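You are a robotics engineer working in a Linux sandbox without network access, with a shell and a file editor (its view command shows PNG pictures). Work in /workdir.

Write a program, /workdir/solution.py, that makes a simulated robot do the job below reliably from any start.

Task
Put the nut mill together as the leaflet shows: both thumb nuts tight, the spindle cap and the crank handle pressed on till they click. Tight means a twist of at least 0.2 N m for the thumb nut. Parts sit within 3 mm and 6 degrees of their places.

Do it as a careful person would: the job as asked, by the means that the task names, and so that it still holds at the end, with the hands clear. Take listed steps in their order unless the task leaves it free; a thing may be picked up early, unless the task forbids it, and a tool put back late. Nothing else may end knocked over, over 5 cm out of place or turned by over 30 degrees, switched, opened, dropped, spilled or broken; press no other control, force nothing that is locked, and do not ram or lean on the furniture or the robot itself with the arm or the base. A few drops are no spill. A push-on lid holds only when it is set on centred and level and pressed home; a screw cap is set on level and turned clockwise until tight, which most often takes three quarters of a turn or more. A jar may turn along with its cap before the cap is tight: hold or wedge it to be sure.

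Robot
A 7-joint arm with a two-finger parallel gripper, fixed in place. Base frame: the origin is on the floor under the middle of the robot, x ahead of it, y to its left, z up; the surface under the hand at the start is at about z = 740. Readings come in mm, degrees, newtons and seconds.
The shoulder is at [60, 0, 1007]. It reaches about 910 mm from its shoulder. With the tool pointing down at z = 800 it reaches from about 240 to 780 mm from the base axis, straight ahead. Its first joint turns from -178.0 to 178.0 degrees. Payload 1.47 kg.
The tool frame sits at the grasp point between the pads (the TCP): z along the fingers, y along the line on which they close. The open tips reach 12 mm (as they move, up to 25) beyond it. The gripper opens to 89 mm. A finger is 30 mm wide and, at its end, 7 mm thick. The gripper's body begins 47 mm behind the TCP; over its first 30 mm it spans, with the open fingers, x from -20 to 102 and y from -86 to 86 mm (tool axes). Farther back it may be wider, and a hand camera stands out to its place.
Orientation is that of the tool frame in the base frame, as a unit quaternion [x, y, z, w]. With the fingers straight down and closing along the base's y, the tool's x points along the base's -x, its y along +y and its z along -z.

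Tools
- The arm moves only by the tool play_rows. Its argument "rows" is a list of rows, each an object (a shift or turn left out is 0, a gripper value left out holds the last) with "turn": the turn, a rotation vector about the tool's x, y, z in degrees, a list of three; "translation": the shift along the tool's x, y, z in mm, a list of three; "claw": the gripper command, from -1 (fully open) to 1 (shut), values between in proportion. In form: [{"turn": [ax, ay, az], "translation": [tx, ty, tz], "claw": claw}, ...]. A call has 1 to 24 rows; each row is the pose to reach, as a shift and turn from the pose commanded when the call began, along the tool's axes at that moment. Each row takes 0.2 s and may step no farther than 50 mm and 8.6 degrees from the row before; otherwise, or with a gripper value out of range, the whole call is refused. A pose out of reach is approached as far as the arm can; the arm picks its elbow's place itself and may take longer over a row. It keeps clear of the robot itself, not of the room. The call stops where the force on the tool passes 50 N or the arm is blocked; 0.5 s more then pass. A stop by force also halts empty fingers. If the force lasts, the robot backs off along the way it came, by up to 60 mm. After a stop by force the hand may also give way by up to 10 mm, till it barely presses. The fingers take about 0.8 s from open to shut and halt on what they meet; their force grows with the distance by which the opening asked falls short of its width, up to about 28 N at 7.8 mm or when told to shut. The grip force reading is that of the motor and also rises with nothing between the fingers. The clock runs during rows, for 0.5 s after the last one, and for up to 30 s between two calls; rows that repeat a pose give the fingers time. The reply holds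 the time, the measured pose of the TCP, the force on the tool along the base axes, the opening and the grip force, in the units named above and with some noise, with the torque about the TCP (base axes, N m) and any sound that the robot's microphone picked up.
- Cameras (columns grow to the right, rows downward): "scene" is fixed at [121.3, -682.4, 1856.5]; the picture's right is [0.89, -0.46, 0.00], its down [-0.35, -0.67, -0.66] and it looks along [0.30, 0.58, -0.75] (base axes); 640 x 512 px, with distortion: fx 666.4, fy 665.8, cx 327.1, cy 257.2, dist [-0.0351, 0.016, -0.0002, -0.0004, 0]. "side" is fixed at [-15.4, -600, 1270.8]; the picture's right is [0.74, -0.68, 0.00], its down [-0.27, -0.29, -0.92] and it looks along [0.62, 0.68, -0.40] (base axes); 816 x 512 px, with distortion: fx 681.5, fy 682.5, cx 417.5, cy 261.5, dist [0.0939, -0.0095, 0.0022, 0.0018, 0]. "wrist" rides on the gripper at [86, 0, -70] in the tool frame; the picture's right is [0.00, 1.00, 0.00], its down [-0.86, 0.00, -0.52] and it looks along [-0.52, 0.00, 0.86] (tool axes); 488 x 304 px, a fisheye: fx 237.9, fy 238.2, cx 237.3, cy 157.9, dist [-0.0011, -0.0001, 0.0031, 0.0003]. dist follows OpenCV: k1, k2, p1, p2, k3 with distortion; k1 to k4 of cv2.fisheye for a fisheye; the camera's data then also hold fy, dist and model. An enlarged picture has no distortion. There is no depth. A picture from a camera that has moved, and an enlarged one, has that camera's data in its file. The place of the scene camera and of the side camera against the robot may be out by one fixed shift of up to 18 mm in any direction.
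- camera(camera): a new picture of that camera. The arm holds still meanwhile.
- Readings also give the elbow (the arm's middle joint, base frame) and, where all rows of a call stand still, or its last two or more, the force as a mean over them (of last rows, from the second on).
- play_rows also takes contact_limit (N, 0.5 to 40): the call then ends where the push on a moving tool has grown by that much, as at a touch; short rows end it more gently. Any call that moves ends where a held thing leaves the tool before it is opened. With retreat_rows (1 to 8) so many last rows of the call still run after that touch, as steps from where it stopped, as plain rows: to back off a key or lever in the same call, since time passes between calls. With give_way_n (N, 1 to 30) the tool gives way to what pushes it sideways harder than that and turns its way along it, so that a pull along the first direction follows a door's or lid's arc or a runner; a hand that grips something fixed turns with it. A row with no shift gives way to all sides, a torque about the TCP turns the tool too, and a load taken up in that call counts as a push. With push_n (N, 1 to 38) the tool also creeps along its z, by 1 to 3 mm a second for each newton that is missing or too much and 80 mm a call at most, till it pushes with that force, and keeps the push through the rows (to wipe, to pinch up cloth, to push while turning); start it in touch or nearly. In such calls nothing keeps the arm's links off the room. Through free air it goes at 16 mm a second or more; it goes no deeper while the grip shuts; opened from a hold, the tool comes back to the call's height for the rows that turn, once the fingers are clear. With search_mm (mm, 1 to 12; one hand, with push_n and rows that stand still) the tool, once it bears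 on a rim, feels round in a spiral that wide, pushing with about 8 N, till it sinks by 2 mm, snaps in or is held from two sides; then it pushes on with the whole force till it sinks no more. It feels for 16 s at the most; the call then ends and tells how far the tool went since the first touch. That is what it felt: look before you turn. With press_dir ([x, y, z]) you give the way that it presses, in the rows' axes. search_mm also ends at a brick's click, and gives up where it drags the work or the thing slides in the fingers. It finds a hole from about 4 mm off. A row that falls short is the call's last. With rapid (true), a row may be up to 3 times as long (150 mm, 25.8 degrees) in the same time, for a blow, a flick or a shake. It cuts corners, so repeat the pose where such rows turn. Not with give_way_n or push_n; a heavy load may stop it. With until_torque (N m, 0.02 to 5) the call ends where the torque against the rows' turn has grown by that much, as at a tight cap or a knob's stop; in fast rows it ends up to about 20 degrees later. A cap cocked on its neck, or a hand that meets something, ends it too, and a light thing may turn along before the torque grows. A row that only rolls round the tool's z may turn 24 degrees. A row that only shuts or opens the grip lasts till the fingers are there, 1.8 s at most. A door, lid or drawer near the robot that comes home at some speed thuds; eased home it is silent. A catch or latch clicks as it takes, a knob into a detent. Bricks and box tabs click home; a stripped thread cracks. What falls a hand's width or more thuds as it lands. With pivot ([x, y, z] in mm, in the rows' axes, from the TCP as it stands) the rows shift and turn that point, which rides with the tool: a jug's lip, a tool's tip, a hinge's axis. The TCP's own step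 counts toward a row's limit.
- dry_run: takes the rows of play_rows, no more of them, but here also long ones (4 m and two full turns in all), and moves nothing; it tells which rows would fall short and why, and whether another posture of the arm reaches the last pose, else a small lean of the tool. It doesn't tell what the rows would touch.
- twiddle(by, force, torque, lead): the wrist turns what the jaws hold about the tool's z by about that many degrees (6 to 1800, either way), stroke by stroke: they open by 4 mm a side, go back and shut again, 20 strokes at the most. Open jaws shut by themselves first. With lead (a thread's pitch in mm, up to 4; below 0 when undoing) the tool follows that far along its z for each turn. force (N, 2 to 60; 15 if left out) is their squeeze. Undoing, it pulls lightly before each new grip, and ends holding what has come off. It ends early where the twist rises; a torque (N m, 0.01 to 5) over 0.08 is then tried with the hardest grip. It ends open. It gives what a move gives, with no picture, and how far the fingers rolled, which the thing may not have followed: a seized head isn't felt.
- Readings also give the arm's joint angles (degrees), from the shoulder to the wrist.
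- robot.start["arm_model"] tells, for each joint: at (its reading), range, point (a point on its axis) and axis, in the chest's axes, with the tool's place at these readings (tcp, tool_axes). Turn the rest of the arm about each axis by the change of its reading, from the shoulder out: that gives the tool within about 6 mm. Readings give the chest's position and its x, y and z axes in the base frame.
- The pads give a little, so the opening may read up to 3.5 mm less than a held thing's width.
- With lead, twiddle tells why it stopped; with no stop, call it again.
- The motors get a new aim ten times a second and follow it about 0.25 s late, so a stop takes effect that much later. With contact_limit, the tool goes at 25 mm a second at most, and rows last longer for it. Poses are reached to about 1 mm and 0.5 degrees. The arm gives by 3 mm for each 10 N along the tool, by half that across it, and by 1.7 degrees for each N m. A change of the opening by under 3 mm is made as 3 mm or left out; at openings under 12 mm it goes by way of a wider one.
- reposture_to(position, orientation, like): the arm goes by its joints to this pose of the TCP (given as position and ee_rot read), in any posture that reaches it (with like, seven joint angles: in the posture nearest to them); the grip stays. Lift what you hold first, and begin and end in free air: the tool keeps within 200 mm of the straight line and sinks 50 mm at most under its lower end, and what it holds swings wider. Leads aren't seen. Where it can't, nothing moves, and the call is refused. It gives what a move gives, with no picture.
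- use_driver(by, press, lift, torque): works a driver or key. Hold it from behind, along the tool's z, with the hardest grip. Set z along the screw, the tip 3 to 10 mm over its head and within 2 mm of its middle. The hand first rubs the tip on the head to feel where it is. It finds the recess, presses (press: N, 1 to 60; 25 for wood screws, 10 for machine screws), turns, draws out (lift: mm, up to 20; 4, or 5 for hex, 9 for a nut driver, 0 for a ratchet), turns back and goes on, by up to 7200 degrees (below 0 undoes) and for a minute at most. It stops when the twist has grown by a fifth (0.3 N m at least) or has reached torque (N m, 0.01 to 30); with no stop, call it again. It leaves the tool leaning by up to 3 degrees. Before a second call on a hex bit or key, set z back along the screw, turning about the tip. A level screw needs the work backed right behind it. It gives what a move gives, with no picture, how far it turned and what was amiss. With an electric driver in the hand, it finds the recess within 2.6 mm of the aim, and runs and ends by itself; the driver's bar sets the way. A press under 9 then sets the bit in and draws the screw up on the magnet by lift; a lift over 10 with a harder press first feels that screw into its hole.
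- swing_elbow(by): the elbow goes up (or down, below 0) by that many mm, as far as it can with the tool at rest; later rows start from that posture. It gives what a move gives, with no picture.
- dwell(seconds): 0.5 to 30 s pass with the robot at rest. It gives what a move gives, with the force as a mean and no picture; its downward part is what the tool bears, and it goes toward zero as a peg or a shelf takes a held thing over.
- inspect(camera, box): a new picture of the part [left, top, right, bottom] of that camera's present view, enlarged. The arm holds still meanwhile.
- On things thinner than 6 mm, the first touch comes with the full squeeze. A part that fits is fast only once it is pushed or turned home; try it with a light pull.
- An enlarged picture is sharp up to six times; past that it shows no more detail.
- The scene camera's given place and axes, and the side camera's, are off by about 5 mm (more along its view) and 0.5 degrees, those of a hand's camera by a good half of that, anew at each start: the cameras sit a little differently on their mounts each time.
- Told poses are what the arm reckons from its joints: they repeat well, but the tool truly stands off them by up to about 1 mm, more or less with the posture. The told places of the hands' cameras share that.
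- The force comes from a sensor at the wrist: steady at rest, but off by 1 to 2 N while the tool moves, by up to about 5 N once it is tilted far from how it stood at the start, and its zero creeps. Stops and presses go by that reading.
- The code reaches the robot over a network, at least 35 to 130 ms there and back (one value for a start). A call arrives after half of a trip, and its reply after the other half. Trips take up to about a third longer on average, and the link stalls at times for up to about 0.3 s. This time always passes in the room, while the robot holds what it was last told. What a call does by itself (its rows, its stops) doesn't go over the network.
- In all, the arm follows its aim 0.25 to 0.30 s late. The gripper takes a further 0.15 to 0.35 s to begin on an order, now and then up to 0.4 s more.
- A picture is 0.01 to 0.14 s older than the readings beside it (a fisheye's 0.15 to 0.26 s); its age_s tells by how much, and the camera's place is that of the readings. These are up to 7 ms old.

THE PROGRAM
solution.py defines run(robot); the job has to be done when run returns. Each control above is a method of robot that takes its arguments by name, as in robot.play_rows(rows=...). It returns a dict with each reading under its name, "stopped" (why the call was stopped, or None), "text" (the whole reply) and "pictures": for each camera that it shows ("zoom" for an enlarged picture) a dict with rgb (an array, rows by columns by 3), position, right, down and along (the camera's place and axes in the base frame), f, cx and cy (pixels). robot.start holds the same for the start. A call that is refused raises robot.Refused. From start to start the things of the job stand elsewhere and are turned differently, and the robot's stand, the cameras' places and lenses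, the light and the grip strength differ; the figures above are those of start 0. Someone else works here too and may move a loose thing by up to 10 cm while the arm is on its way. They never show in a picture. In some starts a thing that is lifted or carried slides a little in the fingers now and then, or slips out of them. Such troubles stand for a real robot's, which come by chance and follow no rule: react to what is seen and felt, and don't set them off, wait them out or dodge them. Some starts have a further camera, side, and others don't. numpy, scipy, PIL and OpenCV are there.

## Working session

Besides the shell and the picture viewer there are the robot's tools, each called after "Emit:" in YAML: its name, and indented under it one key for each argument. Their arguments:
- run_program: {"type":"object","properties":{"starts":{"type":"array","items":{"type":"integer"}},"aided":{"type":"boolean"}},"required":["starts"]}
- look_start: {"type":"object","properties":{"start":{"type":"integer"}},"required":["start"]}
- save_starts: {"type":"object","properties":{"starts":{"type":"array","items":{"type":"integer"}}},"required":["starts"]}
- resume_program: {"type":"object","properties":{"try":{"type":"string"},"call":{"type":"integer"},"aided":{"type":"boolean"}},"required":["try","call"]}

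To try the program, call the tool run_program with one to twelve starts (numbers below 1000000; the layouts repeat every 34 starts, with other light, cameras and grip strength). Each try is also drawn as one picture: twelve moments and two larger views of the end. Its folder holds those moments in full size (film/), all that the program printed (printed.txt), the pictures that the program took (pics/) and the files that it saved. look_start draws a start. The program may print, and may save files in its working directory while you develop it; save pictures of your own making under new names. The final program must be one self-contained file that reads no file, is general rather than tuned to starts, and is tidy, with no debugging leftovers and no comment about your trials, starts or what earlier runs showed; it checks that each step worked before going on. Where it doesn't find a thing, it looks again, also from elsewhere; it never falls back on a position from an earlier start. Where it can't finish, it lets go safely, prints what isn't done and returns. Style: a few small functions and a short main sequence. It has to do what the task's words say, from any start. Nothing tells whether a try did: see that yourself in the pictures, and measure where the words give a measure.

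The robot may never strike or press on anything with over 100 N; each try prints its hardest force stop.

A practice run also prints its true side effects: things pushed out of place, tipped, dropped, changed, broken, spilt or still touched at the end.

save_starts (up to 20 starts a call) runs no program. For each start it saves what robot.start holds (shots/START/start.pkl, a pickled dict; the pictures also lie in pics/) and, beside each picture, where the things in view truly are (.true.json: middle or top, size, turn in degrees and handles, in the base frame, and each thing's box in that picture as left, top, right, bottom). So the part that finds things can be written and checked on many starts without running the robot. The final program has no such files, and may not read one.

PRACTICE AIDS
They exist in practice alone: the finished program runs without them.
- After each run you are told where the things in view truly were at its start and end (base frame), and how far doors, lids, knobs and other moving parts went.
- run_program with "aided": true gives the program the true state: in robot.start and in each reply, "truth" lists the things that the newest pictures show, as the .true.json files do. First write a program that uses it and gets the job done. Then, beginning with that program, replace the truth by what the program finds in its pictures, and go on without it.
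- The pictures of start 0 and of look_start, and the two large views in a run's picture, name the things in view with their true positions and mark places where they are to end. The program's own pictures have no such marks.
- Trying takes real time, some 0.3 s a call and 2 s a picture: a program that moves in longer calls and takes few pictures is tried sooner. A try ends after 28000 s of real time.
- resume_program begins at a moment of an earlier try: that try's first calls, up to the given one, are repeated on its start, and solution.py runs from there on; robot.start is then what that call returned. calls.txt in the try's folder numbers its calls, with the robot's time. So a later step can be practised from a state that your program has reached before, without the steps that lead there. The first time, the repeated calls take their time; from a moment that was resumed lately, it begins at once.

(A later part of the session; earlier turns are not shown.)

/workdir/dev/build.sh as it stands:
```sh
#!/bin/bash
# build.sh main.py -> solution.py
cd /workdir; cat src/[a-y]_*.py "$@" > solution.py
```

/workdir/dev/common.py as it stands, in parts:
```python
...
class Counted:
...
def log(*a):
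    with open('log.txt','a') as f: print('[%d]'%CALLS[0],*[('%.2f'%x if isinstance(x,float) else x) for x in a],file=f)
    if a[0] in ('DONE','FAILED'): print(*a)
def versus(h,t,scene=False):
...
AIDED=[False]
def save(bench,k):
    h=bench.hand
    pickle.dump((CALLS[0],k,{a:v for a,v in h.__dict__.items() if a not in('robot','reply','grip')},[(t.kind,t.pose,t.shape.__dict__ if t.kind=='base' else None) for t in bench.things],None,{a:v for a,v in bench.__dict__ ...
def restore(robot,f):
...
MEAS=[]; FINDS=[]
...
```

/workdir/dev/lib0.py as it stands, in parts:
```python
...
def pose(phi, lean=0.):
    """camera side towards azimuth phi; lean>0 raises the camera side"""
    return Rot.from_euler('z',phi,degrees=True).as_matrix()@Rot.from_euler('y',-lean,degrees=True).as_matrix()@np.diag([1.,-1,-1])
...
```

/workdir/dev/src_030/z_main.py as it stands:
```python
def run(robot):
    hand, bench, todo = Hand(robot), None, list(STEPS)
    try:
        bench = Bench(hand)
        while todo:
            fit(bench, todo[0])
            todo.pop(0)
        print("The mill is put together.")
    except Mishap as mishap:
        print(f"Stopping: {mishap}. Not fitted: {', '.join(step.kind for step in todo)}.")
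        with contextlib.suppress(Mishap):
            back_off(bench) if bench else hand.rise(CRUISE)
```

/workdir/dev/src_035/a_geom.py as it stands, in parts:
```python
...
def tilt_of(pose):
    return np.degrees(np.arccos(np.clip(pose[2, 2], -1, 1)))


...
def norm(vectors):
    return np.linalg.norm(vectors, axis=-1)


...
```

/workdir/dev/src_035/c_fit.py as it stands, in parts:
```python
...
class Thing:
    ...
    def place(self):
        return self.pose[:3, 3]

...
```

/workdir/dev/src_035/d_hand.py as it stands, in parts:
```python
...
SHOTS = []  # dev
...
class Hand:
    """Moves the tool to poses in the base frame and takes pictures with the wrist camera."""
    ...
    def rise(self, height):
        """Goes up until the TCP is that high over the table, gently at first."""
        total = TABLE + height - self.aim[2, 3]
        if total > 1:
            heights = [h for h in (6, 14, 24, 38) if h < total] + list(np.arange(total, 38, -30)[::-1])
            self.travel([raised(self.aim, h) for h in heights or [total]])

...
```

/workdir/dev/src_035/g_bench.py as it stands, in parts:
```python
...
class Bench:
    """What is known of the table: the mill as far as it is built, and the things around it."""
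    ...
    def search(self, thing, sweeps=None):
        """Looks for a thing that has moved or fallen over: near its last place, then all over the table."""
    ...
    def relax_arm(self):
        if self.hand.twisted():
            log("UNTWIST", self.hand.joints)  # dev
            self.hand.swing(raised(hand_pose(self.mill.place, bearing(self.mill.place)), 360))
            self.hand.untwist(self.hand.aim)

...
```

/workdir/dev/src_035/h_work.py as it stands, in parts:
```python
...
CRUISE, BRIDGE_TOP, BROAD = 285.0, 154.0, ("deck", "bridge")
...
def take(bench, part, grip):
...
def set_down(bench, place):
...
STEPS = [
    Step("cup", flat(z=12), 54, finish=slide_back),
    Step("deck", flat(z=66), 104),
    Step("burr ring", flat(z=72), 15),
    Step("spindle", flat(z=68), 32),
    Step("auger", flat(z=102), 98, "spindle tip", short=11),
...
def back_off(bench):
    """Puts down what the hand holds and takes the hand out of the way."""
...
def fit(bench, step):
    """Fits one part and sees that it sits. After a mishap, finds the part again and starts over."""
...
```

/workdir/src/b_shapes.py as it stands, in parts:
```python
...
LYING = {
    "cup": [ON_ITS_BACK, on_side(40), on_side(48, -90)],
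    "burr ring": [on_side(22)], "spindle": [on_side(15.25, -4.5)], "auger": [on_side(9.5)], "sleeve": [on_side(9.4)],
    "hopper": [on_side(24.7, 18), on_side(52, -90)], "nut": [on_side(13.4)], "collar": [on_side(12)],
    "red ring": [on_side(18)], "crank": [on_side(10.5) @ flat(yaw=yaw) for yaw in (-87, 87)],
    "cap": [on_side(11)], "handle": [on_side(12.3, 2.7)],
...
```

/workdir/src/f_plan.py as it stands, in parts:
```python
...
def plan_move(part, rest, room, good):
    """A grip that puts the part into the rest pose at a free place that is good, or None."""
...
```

```bash
cd /workdir && cat src/f_plan.py
```

```text
# ---------------------------------------------------------------- choosing grips

# A hold: the part's width there, how far up the part the finger tips end, its place on it, the step between headings.
Hold = collections.namedtuple("Hold", "width low x y turn", defaults=(0, 0, 15))
HOLDS = {
    "cup": [Hold(4, 36.5, 0, -44, 180), Hold(4, 30, 0, 44, 180)], "deck": [Hold(54, 8)], "burr ring": [Hold(44, 17)],
    "spindle": [Hold(10, 104)], "auger": [Hold(20, 17)], "sleeve": [Hold(19, 52)], "hopper": [Hold(76, 40)],
    "bridge": [Hold(28, 1.5, 0, 0, 180)], "nut": [Hold(27, 2)], "collar": [Hold(24, 2)],
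    "red ring": [Hold(36, 1.5)], "crank": [Hold(21, 2, turn=180), Hold(13, 1.5, 32, 0, 180), Hold(21, 8)],
    "cap": [Hold(22, 2)], "handle": [Hold(27, 12)],
}
DRAG_HOLDS = {"bridge": [Hold(28, 1.5, x, 0, 180) for x in (-48, 48, -56, 56)], "base": [Hold(11, 40, 0, 52, 180)]}
RAKE_SPOTS = {"deck": list(itertools.product((-48, 48), (-42, 42), [6])), "bridge": [(-58, 0, 8), (58, 0, 8)]}
Grip = collections.namedtuple("Grip", "cost width tool goal")
LEANS = (0, 8, 15, 22, 30, 38, 46, 54)
SHOULDER, FOREARM = np.array([60.0, 0.0, 1007.0]), 70


def top_grips(holds, leans=LEANS, base=np.eye(4)):
    """Yields a handicap, a width and tool poses on the part. A leaning finger holds it near its lower corner."""
    for (rank, hold), lean in itertools.product(enumerate(holds), leans):
        inset = min(9, 25 * np.sin(np.radians(lean)))
        place = hold.x, hold.y, hold.low + (15 - inset) * np.sin(np.radians(lean))
        yield 3 * rank ** 0.5 + lean / 4, hold.width, [
            base @ hand_pose(place, heading, lean) @ frame((inset, 0, -tip_reach(hold.width)))
            for heading in range(0, 360, hold.turn)]


def across(width, *heights):
    return [(width, frame((0, 0, z))) for z in heights]


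def endwise(length, x=0):
    return [(length, frame((x, 0, length / 2), (90, 0, 0)))]


# Where a fallen part can be pinched: its width there, and a frame whose y is the line on which the fingers close.
PINCHES = {
    "cup": [(80, flat(0, -20, 24, 90))] + [(48, frame((x, -36, 24), (90, 0, 0))) for x in (-30, 30)],
    "burr ring": across(44, 15) + endwise(28), "spindle": across(10, 62, 80, 104), "auger": across(20, 17) + endwise(32),
    "sleeve": across(19, 45, 62, 25) + endwise(74), "hopper": across(76, 44) + across(52, 9),
    "nut": across(27, 8, 5) + endwise(14), "collar": across(24, 7) + endwise(12), "red ring": across(36, 6) + endwise(11),
    "crank": endwise(6.5, 32) + [(8, frame((PIN, 0, 21), (0, 0, 90)))] + endwise(15.5),
    "cap": across(22, 7.5) + endwise(18), "handle": across(27, 20) + endwise(43),
}


def side_grips(part, rest):
    """Like top_grips, for a fallen part that is to be put into the rest pose. It may be let go a little above that."""
    poses = part.pose, rest
    for (rank, (width, pinch)), pitch, flip in itertools.product(enumerate(PINCHES[part.kind]), range(5, 360, 10), (0, 180)):
        turned, options = pinch @ frame(turn=(0, pitch, 0)) @ flat(yaw=flip), []
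        if all(tilt_of(pose @ turned) > 121 and abs((pose @ turned)[2, 1]) < 0.1 for pose in poses):
            for depth, aside in itertools.product((10, 7, 4.5, 2.5), np.linspace(-10, 10, 9)):
                tool = turned @ frame((aside, 0, depth - tip_reach(width)))
                now, then = (apply(pose @ tool, [(x, 0, tip_reach(width)) for x in (-15, 15)])[:, 2].min() - TABLE for pose in poses)
                if now > 1.2 and then > -8:
                    options.append((rank - depth / 3 + aside ** 2 / 40 + max(0, 1 - then) / 3 + 3.4, tool))
        for handicap, tool in sorted(options, key=lambda option: option[0]):
            if straddles(part.shape, tool, width, poses):
                yield handicap + (180 - tilt_of(part.pose @ tool)) / 20, width, [tool]
                break


def straddles(shape, tool, width, poses):
    """Whether the open fingers can come down over the shape in those poses, and shut without meeting it elsewhere."""
    local = apply(inv(tool), shape.skin)
    passing = np.concatenate([local - rise * (pose @ tool)[2, :3] for pose in poses for rise in (0, 12, 25, 45)])
    return gripper_shape(width + 2).distance(local).min() > 0 and gripper_shape(open_for(width)).distance(passing).min() > 2


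def open_for(width):
    return int(np.clip(width + 12, 20, 89))


def wrist_of(tool):
    flange = tool[:3, 3] - 247 * tool[:3, 2]
    outward = np.r_[flange[:2] - SHOULDER[:2], 0]
    outward -= tool[:3, 2] * (outward @ tool[:3, 2])
    return flange - 76 * outward / norm(outward)


def stretch(tool):
    """By how many mm the pose lies beyond the arm's easy reach."""
    return norm(wrist_of(tool) - SHOULDER) - 640


def crowding(tool):
    """By how many mm the pose lies too near the arm's column."""
    return 185 - norm(wrist_of(tool)[:2])


def shortfall(mill):
    """By how many mm the upright hand misses the cup's front wall or a nut's place over a stud."""
    tools = [mill.pose @ hand_pose(place, 0) for place in ((0, -49, 74), (-STUD, 0, 240), (STUD, 0, 240))]
    return max(max(stretch(tool), crowding(tool)) for tool in tools)


def forearm(tool):
    wrist = wrist_of(tool)
    elbow = (wrist + SHOULDER) / 2 + UP * np.sqrt(max(322 ** 2 - norm(wrist - SHOULDER) ** 2 / 4, 0))
    return np.linspace(wrist, elbow, 8)


def raised(tool, rise):
    """The pose lifted, and moved in or out to where the arm reaches it."""
    lifted = above(tool, rise)
    for excess, way in ((stretch, -2), (lambda pose: crowding(pose) - 10, 2)):
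        while excess(lifted) > 0:
            lifted = frame(apply(flat(yaw=bearing(tool[:3, 3])), (way, 0, 0))) @ lifted
    return lifted


def worth_of(free, places):
    """How easy it is to get at a part that has so much free room at these places."""
    return np.minimum(free, 40) + free / 50 - 0.2 * np.maximum(abs(norm(places) - 550) - 120, 0)


class Room:
    """The known things; for each cell how far it is outside the work area and whether it is cluttered; the tool
    poses at which a grip has failed; and how high a part has to be lifted over its goal."""

    def __init__(self, things, outside, clutter, failed=(), headroom=0):
        self.things, self.outside, self.clutter, self.failed, self.headroom = things, outside, clutter, failed, headroom
        self.skin = np.concatenate([thing.skin for thing in things])

    def clearance(self, tool, opening):
        """The least room between the arm and the obstacles on its way down to the pose."""
        hand, near = gripper_shape(opening), self.skin[norm(self.skin[:, :2] - tool[:2, 3]) < 260]
        room = min(30, norm(self.skin[:, None] - forearm(tool)).min() - FOREARM)
        for pose in (raised(tool, rise) for rise in (0, 12, 25, 45, 70, 100, 140)):
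            local = apply(inv(pose), near)
            room = hand.distance(local[(abs(local - (25, 0, 0)) < (115, 125, 260)).all(1) & (local[:, 2] < 55)]).min(initial=room)
            for sheet in (thing for thing in self.things if thing.kind == "leaflet"):
                room = min(room, sheet.shape.distance(apply(inv(sheet.pose) @ pose, hand.skin)).min() - 4)
            if room < 1:
                break
        return room

    def cost(self, tool, opening, headroom=0):
        """How awkward it is to bring the tool there; infinite where it cannot go."""
        (roll, lean), far = polar(tool)[3:], max(stretch(tool), stretch(above(tool, headroom)))
        body = gripper_shape(opening).skin
        body = apply(tool, body[body[:, 2] < -45])
        cluttered = abs(lean) > 32 and at_cells(self.clutter, body)[body[:, 2] < TABLE + 70].any()
        if (far > 0 or crowding(tool) > 0 or abs(roll) > 162 - abs(lean) / 4 or tilt_of(tool) < 119
                or body[:, 2].min() < TABLE + 8 or cluttered):
            return np.inf
        room = self.clearance(tool, opening)
        strain = abs(roll) / 180 + max(0, far + 15) / 10 + max(0, -lean) / 20
        repeats = sum(norm((tool - old)[:3, 3]) < 15 and norm(turn_of(inv(old) @ tool)) < 25 for old in self.failed)
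        return np.inf if room < 1 else strain + 20 / room + 8 * repeats

    def free(self):
        """For every other cell, how far it is from the nearest thing or the edge of the work area."""
        free = 18 - self.outside[::2, ::2]
        for thing, height in itertools.product(self.things, (3, 45)):
            points = plane(height, CELLS[::2, ::2]).reshape(-1, 3)
            free = np.minimum(free, thing.shape.distance(apply(inv(thing.pose), points)).reshape(free.shape))
        return free.astype(np.float32)

    def including(self, part):
        return Room(self.things + [part], self.outside, self.clutter, self.failed)

    def gap(self, part):
        return min(thing.shape.distance(apply(inv(thing.pose), part.skin)).min() for thing in self.things)

    def slides(self, part, distances):
        """Yields the part slid that far where its way is free, each time with the room that it passes through."""
        for distance, heading in itertools.product(distances, range(0, 360, 15)):
            shift = apply(flat(yaw=heading), (distance, 0, 0))
            stages = [frame(k * shift) for k in np.linspace(0, 1, 6)]
            way = [Thing(part.kind, stage @ part.pose) for stage in stages]
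            before, after = (at_cells(self.outside, way[k].skin).max() for k in (0, -1))
            if min(map(self.gap, way[1:])) > min(self.gap(part), 4) and after < max(before, 18):
                passing = [Thing(t.kind, inv(stage) @ t.pose, t.shape) for t in self.things for stage in stages]
                yield way[-1], Room(passing, self.outside, self.clutter, self.failed)

    def places(self, kind, rest):
        """Free poses for a part in the rest pose: the roomiest for each way it may be turned, then the next best."""
        cells, rounds = CELLS[::2, ::2], [[] for _ in range(8)]
        for yaw in range(0, 360, 30):
            part = Thing(kind, flat(yaw=yaw) @ rest)
            outline = ((part.skin - part.middle)[:, :2] / (2 * CELL) + 20).round().astype(np.int32)
            free = cv2.erode(self.free, cv2.fillConvexPoly(np.zeros((41, 41), np.uint8), cv2.convexHull(outline), 1))
            worth = worth_of(free, cells)
            for places in rounds:
                spot = np.unravel_index(np.where(free > 6, worth, -np.inf).argmax(), free.shape)
                if free[spot] > 6:
                    places.append(flat(*cells[spot] - part.middle[:2]) @ part.pose)
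                free[norm(cells - cells[spot]) < 60] = 0
        return rounds


def plan_grip(part, goals, room, grips=None):
    """The best grip that suits both where the part is and one of the goal poses, or None."""
    best = Grip(40, None, None, None)
    for handicap, width, tools in grips or (side_grips(part, flat(z=TABLE)) if part.lying else top_grips(HOLDS[part.kind])):
        if handicap + 1 > best.cost:
            continue
        costs = [handicap + room.cost(part.pose @ tool, open_for(width)) for tool in tools]
        for k in np.argsort(costs)[:None if part.oriented else 1]:
            for goal in goals if costs[k] + 0.6 < best.cost else ():
                cost = costs[k] + room.cost(goal @ tools[k], open_for(width), room.headroom)
                if cost < best.cost:
                    best = Grip(cost, width, tools[k], goal)
    return best if best.width else None


def turns_of(kind, pose):
    """The poses in which an upright part sits the same."""
    return [pose @ flat(yaw=yaw) for yaw in range(0, 360, SYMMETRY.get(kind, 15))]


def plan_move(part, rest, room, good):
    """A grip that puts the part into the rest pose at a free place that is good, or None."""
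    holds = []
    for handicap, width, tools in side_grips(part, rest) if part.lying else top_grips(HOLDS[part.kind]):
        spins = [np.eye(4)] if part.oriented else turns_of(part.kind, np.eye(4))
        for tool in tools if part.oriented else tools[:1]:
            costs = [handicap + room.cost(part.pose @ spin @ tool, open_for(width)) for spin in spins]
            if min(costs) < 40:
                holds.append((min(costs), width, tool, spins[np.argmin(costs)]))
    holds = sorted(holds, key=lambda hold: hold[0])[:8]
    for places in room.places(part.kind, rest) if holds else ():
        grips = [min((Grip(cost + room.cost(place @ tool, open_for(width)), width, spin @ tool, place @ inv(spin))
                      for cost, width, tool, spin in holds), key=lambda grip: grip.cost) for place in places]
        for grip, place in sorted(zip(grips, places), key=lambda option: option[0].cost):
            if grip.cost < 40 and good(Thing(part.kind, place)):
                return grip
    return None


def plan_righting(part, seats, room):
    """The next grip on the part's way from its head to its side, its foot and its seat; or None."""
    if part.kind == "cup" and part.lying and part.pose[2, 1] > -0.7:
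        return plan_move(part, ON_ITS_BACK, room, bool)
    if tilt_of(part.pose) > 135:
        return plan_move(part, on_side(part.shape.skin[:, 0].max()), room, bool)
    if part.kind == "spindle":
        return plan_grip(part, seats, room)
    return plan_move(part, flat(z=TABLE), room, lambda moved: plan_grip(moved, seats, room, top_grips(HOLDS[part.kind], (0,))))


def plan_drag(part, slides):
    """A grip, too weak to lift the part, for one of the slides, if possible an early one; or None."""
    best = None
    for rank, (moved, room) in enumerate(slides):
        if best and best.cost < 12 + rank / 2:
            break
        grip = plan_grip(part, [part.pose], room.including(part), top_grips(DRAG_HOLDS[part.kind]))
        if grip and (not best or grip.cost + rank / 3 < best.cost):
            best = grip._replace(cost=grip.cost + rank / 3, goal=moved.pose)
    return best


def plan_rake(part, slides, room):
    """Like plan_drag, for shut fingers that bear on a low part from above."""
    top = [(*part.middle[:2], part.skin[:, 2].max())] if part.lying else apply(part.pose, RAKE_SPOTS.get(part.kind, np.zeros((0, 3))))
    tools = [above(hand_pose(spot, heading, lean), 2) @ frame((15, 0, -tip_reach(0)))
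             for spot in top for heading in range(0, 360, 15) for lean in LEANS[1:]]
    tools = sorted(tools, key=lambda tool: room.cost(tool, 0) + polar(tool)[4] / 8)[:8]
    for moved, passing in slides if tools else ():
        for tool in tools:
            if (cost := passing.cost(tool, 0) + room.cost(moved.pose @ inv(part.pose) @ tool, 0)) < 30:
                return Grip(cost, 0, inv(part.pose) @ tool, moved.pose)
    return None


def plan_slide(part, seats, room):
    """A grip that slides the part to where it can be taken, or else to where it is easier to get at; or None."""
    def worth(thing):
        return worth_of(room.gap(thing), thing.middle[:2])

    def suits(slide):
        return not part.lying and plan_grip(slide[0], seats, room, top_grips(HOLDS[part.kind], LEANS[:2]))

    slides = sorted(room.slides(part, range(25, 101, 15)), key=lambda slide: -worth(slide[0]))
    better = [slide for slide in slides if worth(slide[0]) > worth(part) + 2]
    return (part.kind in DRAG_HOLDS and plan_drag(part, filter(suits, slides))
            or plan_rake(part, itertools.chain(filter(suits, slides), better), room))
```

```bash
cd /workdir && cat src/g_bench.py
```

```text
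# ---------------------------------------------------------------- keeping track of the table

SEEN = 0.38


def spots(azimuths, radii):
    return [(azimuth, radius) for k, azimuth in enumerate(azimuths) for radius in radii[::(-1) ** k]]


SWEEPS = [spots((39, 13, -13, -39), (350, 515, 700, 890)), spots((-52, -26, 0, 26, 52), (400, 600, 800))]


def sweep(hand, places):
    """Takes two pictures of the table at each azimuth and radius."""
    hand.rise(310)
    views, z = [], hand.aim[2, 3] if hand.load else TABLE + 310
    for azimuth, radius in places:
        reach, lean = (np.interp(radius, (350, 515, 700, 890), v) for v in ((380, 480, 600, 720), (0, 10, 20, 30)))
        hand.swing(raised(hand_pose(apply(flat(yaw=azimuth), (reach, 0, z)), azimuth, lean), 0))
        views += [hand.picture(box) for box in ((60, 0, 245, 185), (230, 0, 415, 185))]
    return Survey(views)


def views_around(hand, base):
    azimuth, views = bearing(base.place), []
    hand.swing(raised(hand_pose(base.place, azimuth), 310))
    hand.untwist(hand.aim)
    for roll, height in ((-135, 230), (-45, 300), (45, 230), (135, 300)):
        hand.swing(raised(hand_pose(apply(flat(*base.place, azimuth + roll), (30, 0, 0)), azimuth + roll), height))
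        views.append(hand.look(base, 25))
    return views


def close_up(hand, thing):
    """Takes enlarged pictures of a thing on the table from two sides."""
    azimuth, radius, views = bearing(thing.middle), norm(thing.middle[:2]), []
    for side in (-7, 7):
        place = apply(flat(yaw=azimuth + side), (np.clip(radius - 50, 330, 650), 0, TABLE + 285))
        hand.swing(raised(hand_pose(place, azimuth - 3 * side, np.interp(radius, (380, 850), (0, 30))), 0))
        views.append(hand.look(thing, 15))
    return Survey(views)


def first_look(hand):
    """Finds the base and calibrates the camera on it; returns the base and the survey of the table."""
    told = hand.mount.copy()
    hand.rise(360)
    hand.untwist(hand_pose(apply(flat(yaw=39), (380, 0, TABLE + 360)), 39))
    for places in SWEEPS * 2:
        survey = sweep(hand, places)
        base = survey.choose(survey.standing("base", base_shape()), [])
        if base and calibrate(base, views_around(hand, base), survey) > 0.55:
            return base, Survey(survey.views)
        hand.mount[:] = told
    raise Mishap("the base cannot be found")


def likeliest(sightings, lead=0.03):
    """Of the (score, pose) pairs the first, unless the next one leads by that much."""
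    return max(enumerate(sightings), key=lambda entry: entry[1][0] - lead * entry[0])[1]


class Bench:
    """What is known of the table: the mill as far as it is built, and the things around it."""

    def __init__(self, hand):
        self.hand, self.failed = hand, []
        self.mill, survey = first_look(hand)
        self.things, missing = [self.mill] + survey.leaflet(), []
        for kind in list(COLOURS)[1:]:
            for _ in range(2 if kind in ("nut", "sleeve") else 1):
                thing = survey.choose(survey.standing(kind), self.things)
                (self.things if thing else missing).append(thing or Thing(kind, np.eye(4)))
        parts = [t for t in self.things if t.kind != "leaflet"]
        refine(parts, survey.views, self.things, reaches=(1.5, 1, 0.7, 0.5), calibrate=True)
        log("mount", hand.mount[:3, 3], turn_of(hand.mount))  # dev
        area = ConvexHull(np.concatenate([t.skin[:, :2] for t in parts])).equations
        self.outside = (CELLS @ area[:, :2].T + area[:, 2]).max(-1)
        self.clutter = np.zeros(self.outside.shape)
        for thing in missing:
            self.search(thing, SWEEPS[::-1])
            self.things.append(thing)
        self.clutter[(cv2.dilate(unexplained(survey.views, self.things), np.ones((9, 9))) > 0.2) & (self.outside > 5)] = 1

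    def part(self, kind):
        return next(t for t in self.things if t.kind == kind)

    def others(self, thing):
        return [t for t in self.things if t is not thing]

    def room(self, part, headroom=0):
        return Room(self.others(part), self.outside, self.clutter, self.failed, headroom)

    def search(self, thing, sweeps=None):
        """Looks for a thing that has moved or fallen over: near its last place, then all over the table."""
        azimuth, radius = bearing(thing.place), norm(thing.place[:2])
        resting = [t for t in self.others(thing) if t is not self.hand.load]
        for places in sweeps or [spots((azimuth - 8, azimuth + 8), (radius - 60, radius + 60))] + SWEEPS:
            survey = sweep(self.hand, places)
            pushed = [t for t in resting if t.kind in HOLDS and survey.lacks(t, resting)]
            still = [t for t in resting if t not in pushed]
            if self.find(thing, survey, still, (self.clutter > 0) | (self.outside > 250)):
                for other in pushed:
                    self.find(other, survey, still + [thing], norm(CELLS - other.place[:2]) > 120)
                return
        raise Mishap(f"the {thing.kind} cannot be found")

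    def find(self, thing, survey, resting, barred):
        """Takes the thing's pose from the survey, and checks it from nearer if the thing can fall over."""
        kind, known = thing.kind, [t for t in resting if (t.kind, thing.kind) != ("stand", "spindle")]
        shape, yaws = (thing.shape, yaw_of(thing.pose) + np.arange(-44, 45, 4)) if thing is self.mill else (None, None)
        candidates = list(survey.standing(kind, shape, yaws, barred))
        candidates += survey.lying(kind, resting, barred) if kind in LYING else []
        found = survey.choose(candidates, known)
        if found and kind in LYING:
            found = close_up(self.hand, found).choose(candidates, known, blur=0.5)
        FINDS.append((len(SHOTS), kind, [(t.kind, t.pose.copy()) for t in known], STEP[0], [t.pose for t in candidates], found and found.pose))  # dev
        if found:
            mistaken = kind == "nut" and found.pose[:3, 2] @ thing.pose[:3, 2] < -0.5  # its two ends look alike
            thing.pose, thing.shape = found.upended if mistaken else found.pose, found.shape
        return found

    def measure(self, thing, view, shifts, slack, others, blur=0.7, pivot=np.eye(4)):
        """How well the view shows the thing within the shifts of its pose, and in which pose it does."""
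        trial = Thing(thing.kind, thing.pose, thing.shape)
        snap(trial, [view], shifts, others, blur, pivot)
        met = refine([trial], [view], others, slack, (2, 1.5, 1, 0.7, 0.5, 0.4, 0.4), pivot=pivot)
        score = snap(trial, [view], np.eye(4)[None], others, 0.35 if "tip" in thing.kind else 0.7)
        log("   see", thing.kind, float(score), float(met), "d", (trial.place - thing.place) @ view.tool[:3, :3], "turn", turn_of(inv(thing.pose) @ trial.pose), versus(self.hand, trial))  # dev
        shot(view, [trial], others, thing.kind)  # dev
        note(self, trial, thing.pose, score, others)  # dev
        return score, trial.pose

    def sight(self, thing, reach, others=None):
        """Measures a resting thing that is at most reach mm off; false if its place is in view and it is not there."""
        view, others = self.hand.look(thing, reach + 6), others or self.others(thing)
        yaws = np.arange(-3, 3.1) if thing.oriented else [0]
        score, pose = likeliest(self.measure(thing, view, shift_grid(r, r / 8, yaws), ON_TABLE, others, max(r / 7, 0.6), thing.level)
                                for r in ((3, reach) if reach > 4 else (reach,)))
        if score > SEEN:
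            thing.pose = pose
        return score > SEEN or len(view.edges(thing, others)) < 25 or not view.inside(view.pixels(thing.middle))

    def sight_load(self):
        """Measures how the load sits in the fingers; it may have slid down in them."""
        hand, load = self.hand, self.hand.load
        view, slack = hand.look(load, 16), (0.07, 1, 3, 0.3, 0.2, 1)
        score, pose = likeliest(self.measure(load, view, lifts(heights), slack, [self.mill], pivot=hand.pads)
                                for heights in (np.r_[-1.5:2:0.5], np.r_[-13:-1.5:0.5, 2:6:0.5]))
        if score > 0.3:
            load.pose, hand.held = pose, inv(hand.pose) @ pose

    def sight_on_mill(self, part, seat, span):
        """Looks for the part on its seat and up to span mm above; returns its height there, or None."""
        trial = Thing(part.kind, self.mill.pose @ seat)
        view, slack = self.hand.look(trial, 10 + span / 2), (0.1, 0.1, 1, 0.1, 0.1, 2)
        near = shift_grid(2 if part.kind == "cup" else 0.5, 0.5, range(-5, 6) if part.kind == "crank" else [0])
        score, pose = likeliest((self.measure(trial, view, shifts, slack, [self.mill]) for shifts in (near, lifts(np.r_[4:span:0.5]))), 0.05)
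        log("SEAT", part.kind, float(score), (inv(trial.pose) @ pose)[:3, 3], round(yaw_of(inv(trial.pose) @ pose), 1), versus(self.hand, trial, True))  # dev
        if score < SEEN:
            return None
        part.pose = pose
        return pose[2, 3] - trial.place[2]

    def hover(self, seat, roll):
        place = apply(self.mill.pose, (*seat[:2, 3], self.mill.shape.top + 70))
        self.hand.rise(place[2] - TABLE)
        self.hand.swing(raised(hand_pose(place, bearing(place) + roll), 0), 89)

    def locate(self, part, seat, span):
        """Finds the part on the mill, from up to three sides, or else on the table; returns its height over the seat."""
        if self.over_mill(part):
            for roll in (None, -100, 100):
                if roll:
                    self.hover(seat, roll)
                height = self.sight_on_mill(part, seat, span if roll else 20)
                if height is not None:
                    return height
        self.search(part)
        return np.inf

    def over_mill(self, part):
        return self.mill.shape.distance(apply(inv(self.mill.pose), [(*part.place[:2], TABLE + 5)]))[0] < 20

    def crank_turn(self, seat):
        """By how many degrees the crank has turned out of its place."""
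        crank, turns = Thing("crank", self.mill.pose @ seat), np.array([flat(yaw=yaw) for yaw in range(-180, 180)])
        for roll in (0, 100, -100):
            self.hover(flat(), roll)
            score, pose = self.measure(crank, self.hand.look(self.mill, 20), turns, (0.5, 0.5, 0.3, 0.1, 0.1, 5), [], pivot=inv(DROOP))
            log("CRANK", float(score), yaw_of(inv(crank.pose) @ pose), versus(self.hand, crank, True))  # dev
            if score > 0.3:
                return yaw_of(inv(crank.pose) @ pose)
        raise Mishap("the crank is not seen")

    def relax_arm(self):
        if self.hand.twisted():
            log("UNTWIST", self.hand.joints)  # dev
            self.hand.swing(raised(hand_pose(self.mill.place, bearing(self.mill.place)), 360))
            self.hand.untwist(self.hand.aim)

    def join(self, part, seat):
        self.things.remove(part)
        self.mill.shape.add(part.shape, seat)
```

```bash
cd /workdir && cat src/h_work.py src/z_main.py
```

```text
# ---------------------------------------------------------------- handling parts

CRUISE, BRIDGE_TOP, BROAD = 285.0, 154.0, ("deck", "bridge")
DROOP = frame((0, 0, 0.6), (0, 3.6, 0))


def at_height(tool, height):
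    return raised(tool, TABLE + height - tool[2, 3])


def approach(bench, part, grip, opening):
    """Comes down on the part, measuring it on the way."""
    hand = bench.hand
    bench.failed.append(part.pose @ grip.tool)
    hand.swing(at_height(part.pose @ grip.tool, CRUISE), opening)
    clear = part.skin[:, 2].max() - apply(part.pose @ grip.tool, (0, 0, tip_reach(grip.width)))[2]
    require(bench.sight(part, 8), f"the {part.kind} is not at its place")
    hand.line(raised(part.pose @ grip.tool, clear + 25))
    require(bench.sight(part, 4), f"the {part.kind} has moved")
    hand.line(raised(part.pose @ grip.tool, clear + 10))
    require(not hand.meets(part.pose @ grip.tool, 4, 6), f"something is in the way of the {part.kind}")
    require(bench.sight(part, 3), f"the {part.kind} has moved")


def take(bench, part, grip):
    approach(bench, part, grip, open_for(grip.width))
    bench.hand.grasp(part, grip)
    bench.failed.pop()
    if part.shape is SHAPES["spindle in stand"]:
        part.shape = SHAPES["spindle"]
        bench.things.append(Thing("stand", above(part.pose, -IN_STAND)))


def carry_over(bench, pose):
    """Carries the load over that pose, higher than the mill."""
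    hand = bench.hand
    body = np.r_[apply(hand.held, hand.load.shape.skin), gripper_shape(round(hand.opening)).skin]
    height = bench.mill.shape.top + 40 - min((body @ tool[2, :3]).min() for tool in (hand.aim, hand.bring(pose)))
    hand.rise(height)
    hand.swing(at_height(hand.bring(pose), height))
    bench.sight_load()


def set_down(bench, place):
    hand = bench.hand
    carry_over(bench, place)
    hand.line(raised(hand.bring(place), 30))
    bench.sight_load()
    if not hand.meets(hand.bring(above(place, 12)), 4, 5):
        hand.meets(hand.bring(above(place, -1.5)), 1, 4)
    part = hand.load
    hand.release()
    part.pose = place


def drag(bench, part, grip):
    hand = bench.hand
    log("drag", part.kind, float(grip.cost), polar(part.pose @ grip.tool), polar(grip.goal @ grip.tool))  # dev
    take(bench, part, grip)
    hand.feel(above(hand.bring(grip.goal), 1), 3, 35 if part is bench.mill else 6)
    hand.line(hand.pose)
    hand.release()
    part.pose = flat(*part.place[:2], TABLE, yaw_of(part.pose))
    hand.rise(CRUISE)
    if not bench.sight(part, 8):
        bench.search(part)


def rake(bench, part, grip):
    log("rake", part.kind, float(grip.cost), polar(part.pose @ grip.tool), polar(grip.goal @ grip.tool))  # dev
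    approach(bench, part, grip, 0)
    bench.hand.wipe(grip.goal[:3, 3] - part.place, 5 if part.lying else 14)
    bench.hand.rise(CRUISE)
    bench.hand.untwist(bench.hand.aim)
    bench.search(part)


def settle(bench):
    """Slides the base a little, if the hand cannot work all around it where it stands."""
    mill = bench.mill
    for _ in range(3):
        slides = bench.room(mill).slides(mill, (24, 36, 48) if shortfall(mill) > -5 else ())
        better = [slide for slide in slides if shortfall(slide[0]) < shortfall(mill) - 8]
        try:
            if grip := plan_drag(mill, sorted(better, key=lambda slide: shortfall(slide[0]))):
                drag(bench, mill, grip)
            return
        except Mishap as mishap:
            recover(bench, mishap)
            bench.search(mill)


def make_room(bench, part, seats, room):
    """Moves a part that no grip can take straight to its seat."""
    grip = plan_righting(part, seats, room)
    if not grip and part.lying:
        grip = plan_move(part, part.pose, room, lambda moved: plan_righting(moved, seats, room))
    if grip:
        log("regrip", part.kind, float(grip.cost), polar(part.pose @ grip.tool), polar(grip.goal @ grip.tool))  # dev
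        take(bench, part, grip)
        set_down(bench, grip.goal)
        bench.hand.rise(CRUISE)
        if part.lying:
            bench.search(part)
    elif grip := plan_slide(part, seats, room):
        (drag if grip.width else rake)(bench, part, grip)
    require(grip, f"the {part.kind} cannot be gripped where it is")


def height_over(seat, thing):
    return apply(inv(seat), thing.place)[2]


def preview(bench, step, grip):
    """Measures the mill from where the hand is going to hold a part so broad that it hides the mill."""
    tool = above(grip.goal @ grip.tool, step.entry + 22)
    bench.hand.swing(at_height(tool, CRUISE), 89)
    bench.hand.line(tool)
    bench.sight(bench.mill, 8)
    bench.hand.rise(CRUISE)


def line_up(bench, step, seat):
    """Holds the part over its seat and measures both; returns the pose that the part is to take."""
    hand, mill = bench.hand, bench.mill
    hand.line(hand.bring(mill.pose @ seat @ flat(z=step.entry + (36 if step.guide else 22))))
    require(bench.sight(mill, 8), "the mill has moved")
    goal = mill.pose @ seat
    tip = step.guide and Thing(step.guide, goal @ flat(z=step.entry))
    if tip and bench.sight(tip, 2 if step.guide == "stud tip" else 3, [hand.load]):
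        goal[:3, 3] = apply(tip.pose, (0, 0, -step.entry))
    bench.sight_load()
    return goal


def lower(hand, step, goal):
    """Lowers the part until it is stopped or at its seat; tells whether it has gone in."""
    end = step.short or -1.5
    hand.line(hand.bring(goal @ flat(z=step.entry + 12)))
    for height, pace, limit in ((step.entry - 6, 1.2, 4), (end + 7, 4, 8), (end, 1, 6)):
        tool = hand.bring(goal @ flat(z=max(height, end)))
        if tool[2, 3] < hand.pose[2, 3] - 1 and hand.meets(tool, pace, limit):
            break
    log("   lowered to", float(height_over(goal, hand.load)))  # dev
    return height_over(goal, hand.load) < step.short + step.play


def insert(bench, step, seat):
    """Carries the part to the mill and into its seat. Where it meets a rim, aims again a little aside."""
    hand, mill = bench.hand, bench.mill
    foreseen = mill.pose @ seat
    carry_over(bench, foreseen)
    if not bench.sight(mill, 8):
        bench.search(mill)
        carry_over(bench, mill.pose @ seat)
    for k, aside in enumerate(((0, 0, 0), (0, 0, 0), (0.9, 0, 0), (-0.9, 0, 0), (0, 0.9, 0), (0, -0.9, 0))):
        goal = frame(hand.aim[:3, :3] @ aside) @ line_up(bench, step, seat)
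        if k == 0 and step.kind in BROAD and norm((goal - foreseen)[:3, 3]) < 4:
            log("   foreseen", (inv(foreseen) @ goal)[:3, 3], float(yaw_of(inv(foreseen) @ goal)))  # dev
            goal = foreseen
        if lower(hand, step, goal):
            return
        hand.feel(frame((step.entry + 10 - height_over(goal, hand.load)) * goal[:3, 2]) @ hand.aim, 4, 20)
    raise Mishap(f"the {step.kind} does not go in")


def slide_back(bench):
    """Lets the cup go and shuts the fingers again where its wall belongs, which pushes it there."""
    hand = bench.hand
    hand.release()
    require(not hand.meets(bench.mill.pose @ STEPS[0].seat @ hand.grip.tool, 2, 6), "the cup is askew")
    hand.follow([hand.aim], 0)
    log("   cup home", hand.opening, hand.force)  # dev
    require(abs(hand.opening - hand.grip.width) < 3, "the cup is not in the fingers")


def tighten(bench):
    """Screws the nut tight. One that lies on the bridge and still spins freely is upside down, and comes off again."""
    hand, nut = bench.hand, bench.hand.load
    gap = height_over(bench.mill.pose, nut) - BRIDGE_TOP
    for _ in range(2 if gap < 3 else 5):
        if stopped := hand.twiddle(by=1800, force=15, torque=0.3, lead=1.25):
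            break
    if gap < 3 and not stopped and (grip := plan_move(nut, flat(z=TABLE), bench.room(nut), bool)):
        hand.rise(CRUISE)
        take(bench, nut, grip)
        set_down(bench, grip.goal)
        nut.pose = nut.upended
    require("twist" in str(stopped), "the nut does not get tight")


def press(bench):
    hand = bench.hand
    free = hand.force
    for _ in range(12):
        if not hand.clicked and norm(hand.force - free) < 30:
            hand.feel(frame(-3 * hand.load.pose[:3, 2]) @ hand.aim, 1, 20)
    log("   pressed", (inv(bench.mill.pose) @ hand.load.pose)[:3, 3], hand.clicked, hand.force)  # dev
    hand.line(hand.pose)
    require(hand.clicked, f"the {hand.load.kind} does not click")


def press_and_align(bench):
    """Presses the handle on, and by it turns the crank into line with the bridge."""
    hand, mill = bench.hand, bench.mill
    press(bench)
    off = bearing(apply(inv(mill.pose), hand.load.place))
    log("   crank off", float(off))  # dev
    if abs(off) > 2:
        turns = np.linspace(0, -off, int(abs(off) / 3) + 2)
        hand.travel([mill.pose @ flat(yaw=turn) @ inv(mill.pose) @ hand.aim for turn in turns])


# ---------------------------------------------------------------- the job

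# A step: the part's seat on the base; how high over it the part meets the mill; the tip that it goes over; how high
# the hand has to let go; how much higher the part may stop and still be in; and what is done with it then.
Step = collections.namedtuple("Step", "kind seat entry guide short play finish", defaults=(None, 0, 2.5, None))
STEPS = [
    Step("cup", flat(z=12), 54, finish=slide_back),
    Step("deck", flat(z=66), 104),
    Step("burr ring", flat(z=72), 15),
    Step("spindle", flat(z=68), 32),
    Step("auger", flat(z=102), 98, "spindle tip", short=11),
    Step("sleeve", flat(-STUD, 0, 72), 98, "stud tip"),
    Step("sleeve", flat(STUD, 0, 72), 98, "stud tip"),
    Step("hopper", flat(z=87), 113, short=11),
    Step("bridge", flat(z=146), 54),
    Step("nut", flat(-STUD, 0, BRIDGE_TOP), 16, "stud tip", play=12, finish=tighten),
    Step("nut", flat(STUD, 0, BRIDGE_TOP), 16, "stud tip", play=12, finish=tighten),
    Step("collar", flat(z=BRIDGE_TOP), 46, "spindle tip"),
    Step("red ring", flat(z=166), 34, "spindle tip"),
    Step("crank", flat(z=177), 23, "spindle tip"),
    Step("cap", flat(z=194), 6, "spindle tip", play=5, finish=press),
    Step("handle", flat(z=177) @ DROOP @ flat(PIN, 0, 7), 26, "pin tip", play=12, finish=press_and_align),
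]


def resting(step):
    """Where the part lies once it is let go: the crank hangs a little on the spindle."""
    return step.seat @ DROOP if step.kind == "crank" else step.seat


def mount(bench, step, part):
    """Takes the part from where it is to its seat, fastens it and lets go."""
    hand, mill = bench.hand, bench.mill
    seat = flat(y=-5) @ step.seat if step.kind == "cup" else step.seat
    if step.kind == "handle":
        seat = flat(yaw=bench.crank_turn(flat(z=177) @ DROOP)) @ seat
    for _ in range(5):
        bench.relax_arm()
        seats = turns_of(step.kind, mill.pose @ seat @ flat(z=step.short))
        room = bench.room(part, step.entry + 36 - step.short)
        grips = top_grips(HOLDS["nut"], (0,)) if step.kind == "nut" else None
        if grip := (step.kind == "spindle" or not part.lying) and plan_grip(part, seats, room, grips):
            break
        make_room(bench, part, seats, room)
    require(grip, f"the {step.kind} cannot be gripped where it is")
    log("plan", step.kind, float(grip.cost), polar(part.pose @ grip.tool), polar(grip.goal @ grip.tool))  # dev
    seat = inv(mill.pose) @ grip.goal @ flat(z=-step.short)
    if step.kind in BROAD:
        preview(bench, step, grip)
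    take(bench, part, grip)
    if not (bench.over_mill(part) and height_over(mill.pose @ seat, part) < step.play):
        insert(bench, step, seat)
    if step.finish:
        step.finish(bench)
    hand.release()
    hand.line(above(hand.aim, 25), 8)


def back_off(bench):
    """Puts down what the hand holds and takes the hand out of the way."""
    hand = bench.hand
    with contextlib.suppress(Mishap):
        if hand.load and norm(hand.load.place - hand.taken_from[:3, 3]) > 5:
            set_down(bench, hand.taken_from)
    hand.release()
    hand.rise(CRUISE)


def recover(bench, mishap):
    log("MISHAP", mishap, bool(bench.hand.load), "hand at", (inv(bench.mill.pose) @ bench.hand.pose)[:3, 3])  # dev
    print(f"{mishap}; looking again")
    back_off(bench)


def fit(bench, step):
    """Fits one part and sees that it sits. After a mishap, finds the part again and starts over."""
    part = bench.part(step.kind)
    for _ in range(12):
        try:
            mount(bench, step, part)
            fastened = True
        except Mishap as mishap:
            recover(bench, mishap)
            fastened = not step.finish
        height = bench.locate(part, resting(step), step.entry + 6)
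        if fastened and height < 2.5:
            bench.hand.rise(CRUISE)
            return bench.join(part, step.seat)
    raise Mishap(f"the {step.kind} could not be fitted")


def run(robot):
    hand, bench, todo = Hand(robot), None, list(STEPS)
    try:
        bench = Bench(hand)
        settle(bench)
        while todo:
            fit(bench, todo[0])
            todo.pop(0)
        print("The mill is put together.")
    except Mishap as mishap:
        print(f"Stopping: {mishap}. Not fitted: {', '.join(step.kind for step in todo)}.")
        with contextlib.suppress(Mishap):
            back_off(bench) if bench else hand.rise(CRUISE)
```

```bash
cd /workdir && cat > dev/m_lay.py <<'EOF'
RESUME=None
BASES={0: (516, 129), 1: (438, 68), 2: (596, 113), 3: (530, 110), 4: (530, 60), 5: (533, 9), 6: (593, 10), 7: (574, 91), 8: (564, -27), 9: (577, 153), 10: (527, 128), 11: (574, 161), 12: (564, 126), 13: (520, 136), 14: (598, 68), 15: (610, 61), 16: (527, -4)}
PLAN={1:[0],4:[0,1],6:[0,2],9:[0,1],7:[0,2],10:[0]}
class Fallen(Thing):
    lying=True
def put(bench,part,rest,rng):
    room=bench.room(part)
    g=plan_move(Fallen(part.kind,part.pose),rest,room,lambda m:rng.random()<0.15) or plan_move(Fallen(part.kind,part.pose),rest,room,bool)
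    if not g: return False
    take(bench,part,g); set_down(bench,g.goal); bench.hand.rise(CRUISE)
    log('LAY',part.kind,part.middle,tilt_of(part.pose),part.pose[2,:3],versus(bench.hand,part,True))
    bench.search(part); log('FOUND',part.kind,tilt_of(part.pose),part.middle,part.pose[2,:3],versus(bench.hand,part,True))
    return True
def run(robot):
    AIDED[0]='truth' in robot.start
    robot=Counted(robot)
    try:
        bench,first=restore(robot,RESUME) if RESUME else (Bench(Hand(robot)),0)
        rng=np.random.default_rng(int(bench.mill.place[0])); hand=bench.hand
        RESTS=PLAN[min(PLAN,key=lambda n:norm(bench.mill.place[:2]-BASES[n]))]
        part=bench.part('cup'); save(bench,0)
        try:
            for k in RESTS:
                bench.relax_arm()
                if not put(bench,part,LYING['cup'][k],rng): log('NOLAY',k); break
        except Mishap as m:
            log('MISHAP',m,versus(hand,part,True)); back_off(bench); bench.search(part)
        save(bench,1)
        fit(bench,STEPS[0])
        log('DONE')
    except Mishap as m: log('FAILED',m,versus(hand,part,True))
    finally: pickle.dump((SHOTS,MEAS),open('meas.pkl','wb')); pickle.dump(FINDS,open('finds.pkl','wb'))
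EOF
bash dev/build.sh dev/common.py dev/m_lay.py && bash dev/lint.sh; cat dev/lint.sh
```

```text
undefined: set()
python3 - <<'F'
import ast,builtins
t=ast.parse(open('/workdir/solution.py').read())
d=set(dir(builtins))
for n in ast.walk(t):
    if isinstance(n,(ast.FunctionDef,ast.ClassDef)): d.add(n.name)
    elif isinstance(n,ast.arg): d.add(n.arg)
    elif isinstance(n,ast.Name) and isinstance(n.ctx,ast.Store): d.add(n.id)
    elif isinstance(n,ast.alias): d.add((n.asname or n.name).split('.')[0])
    elif isinstance(n,ast.ExceptHandler) and n.name: d.add(n.name)
print('undefined:',{n.id for n in ast.walk(t) if isinstance(n,ast.Name) and n.id not in d})
F
```

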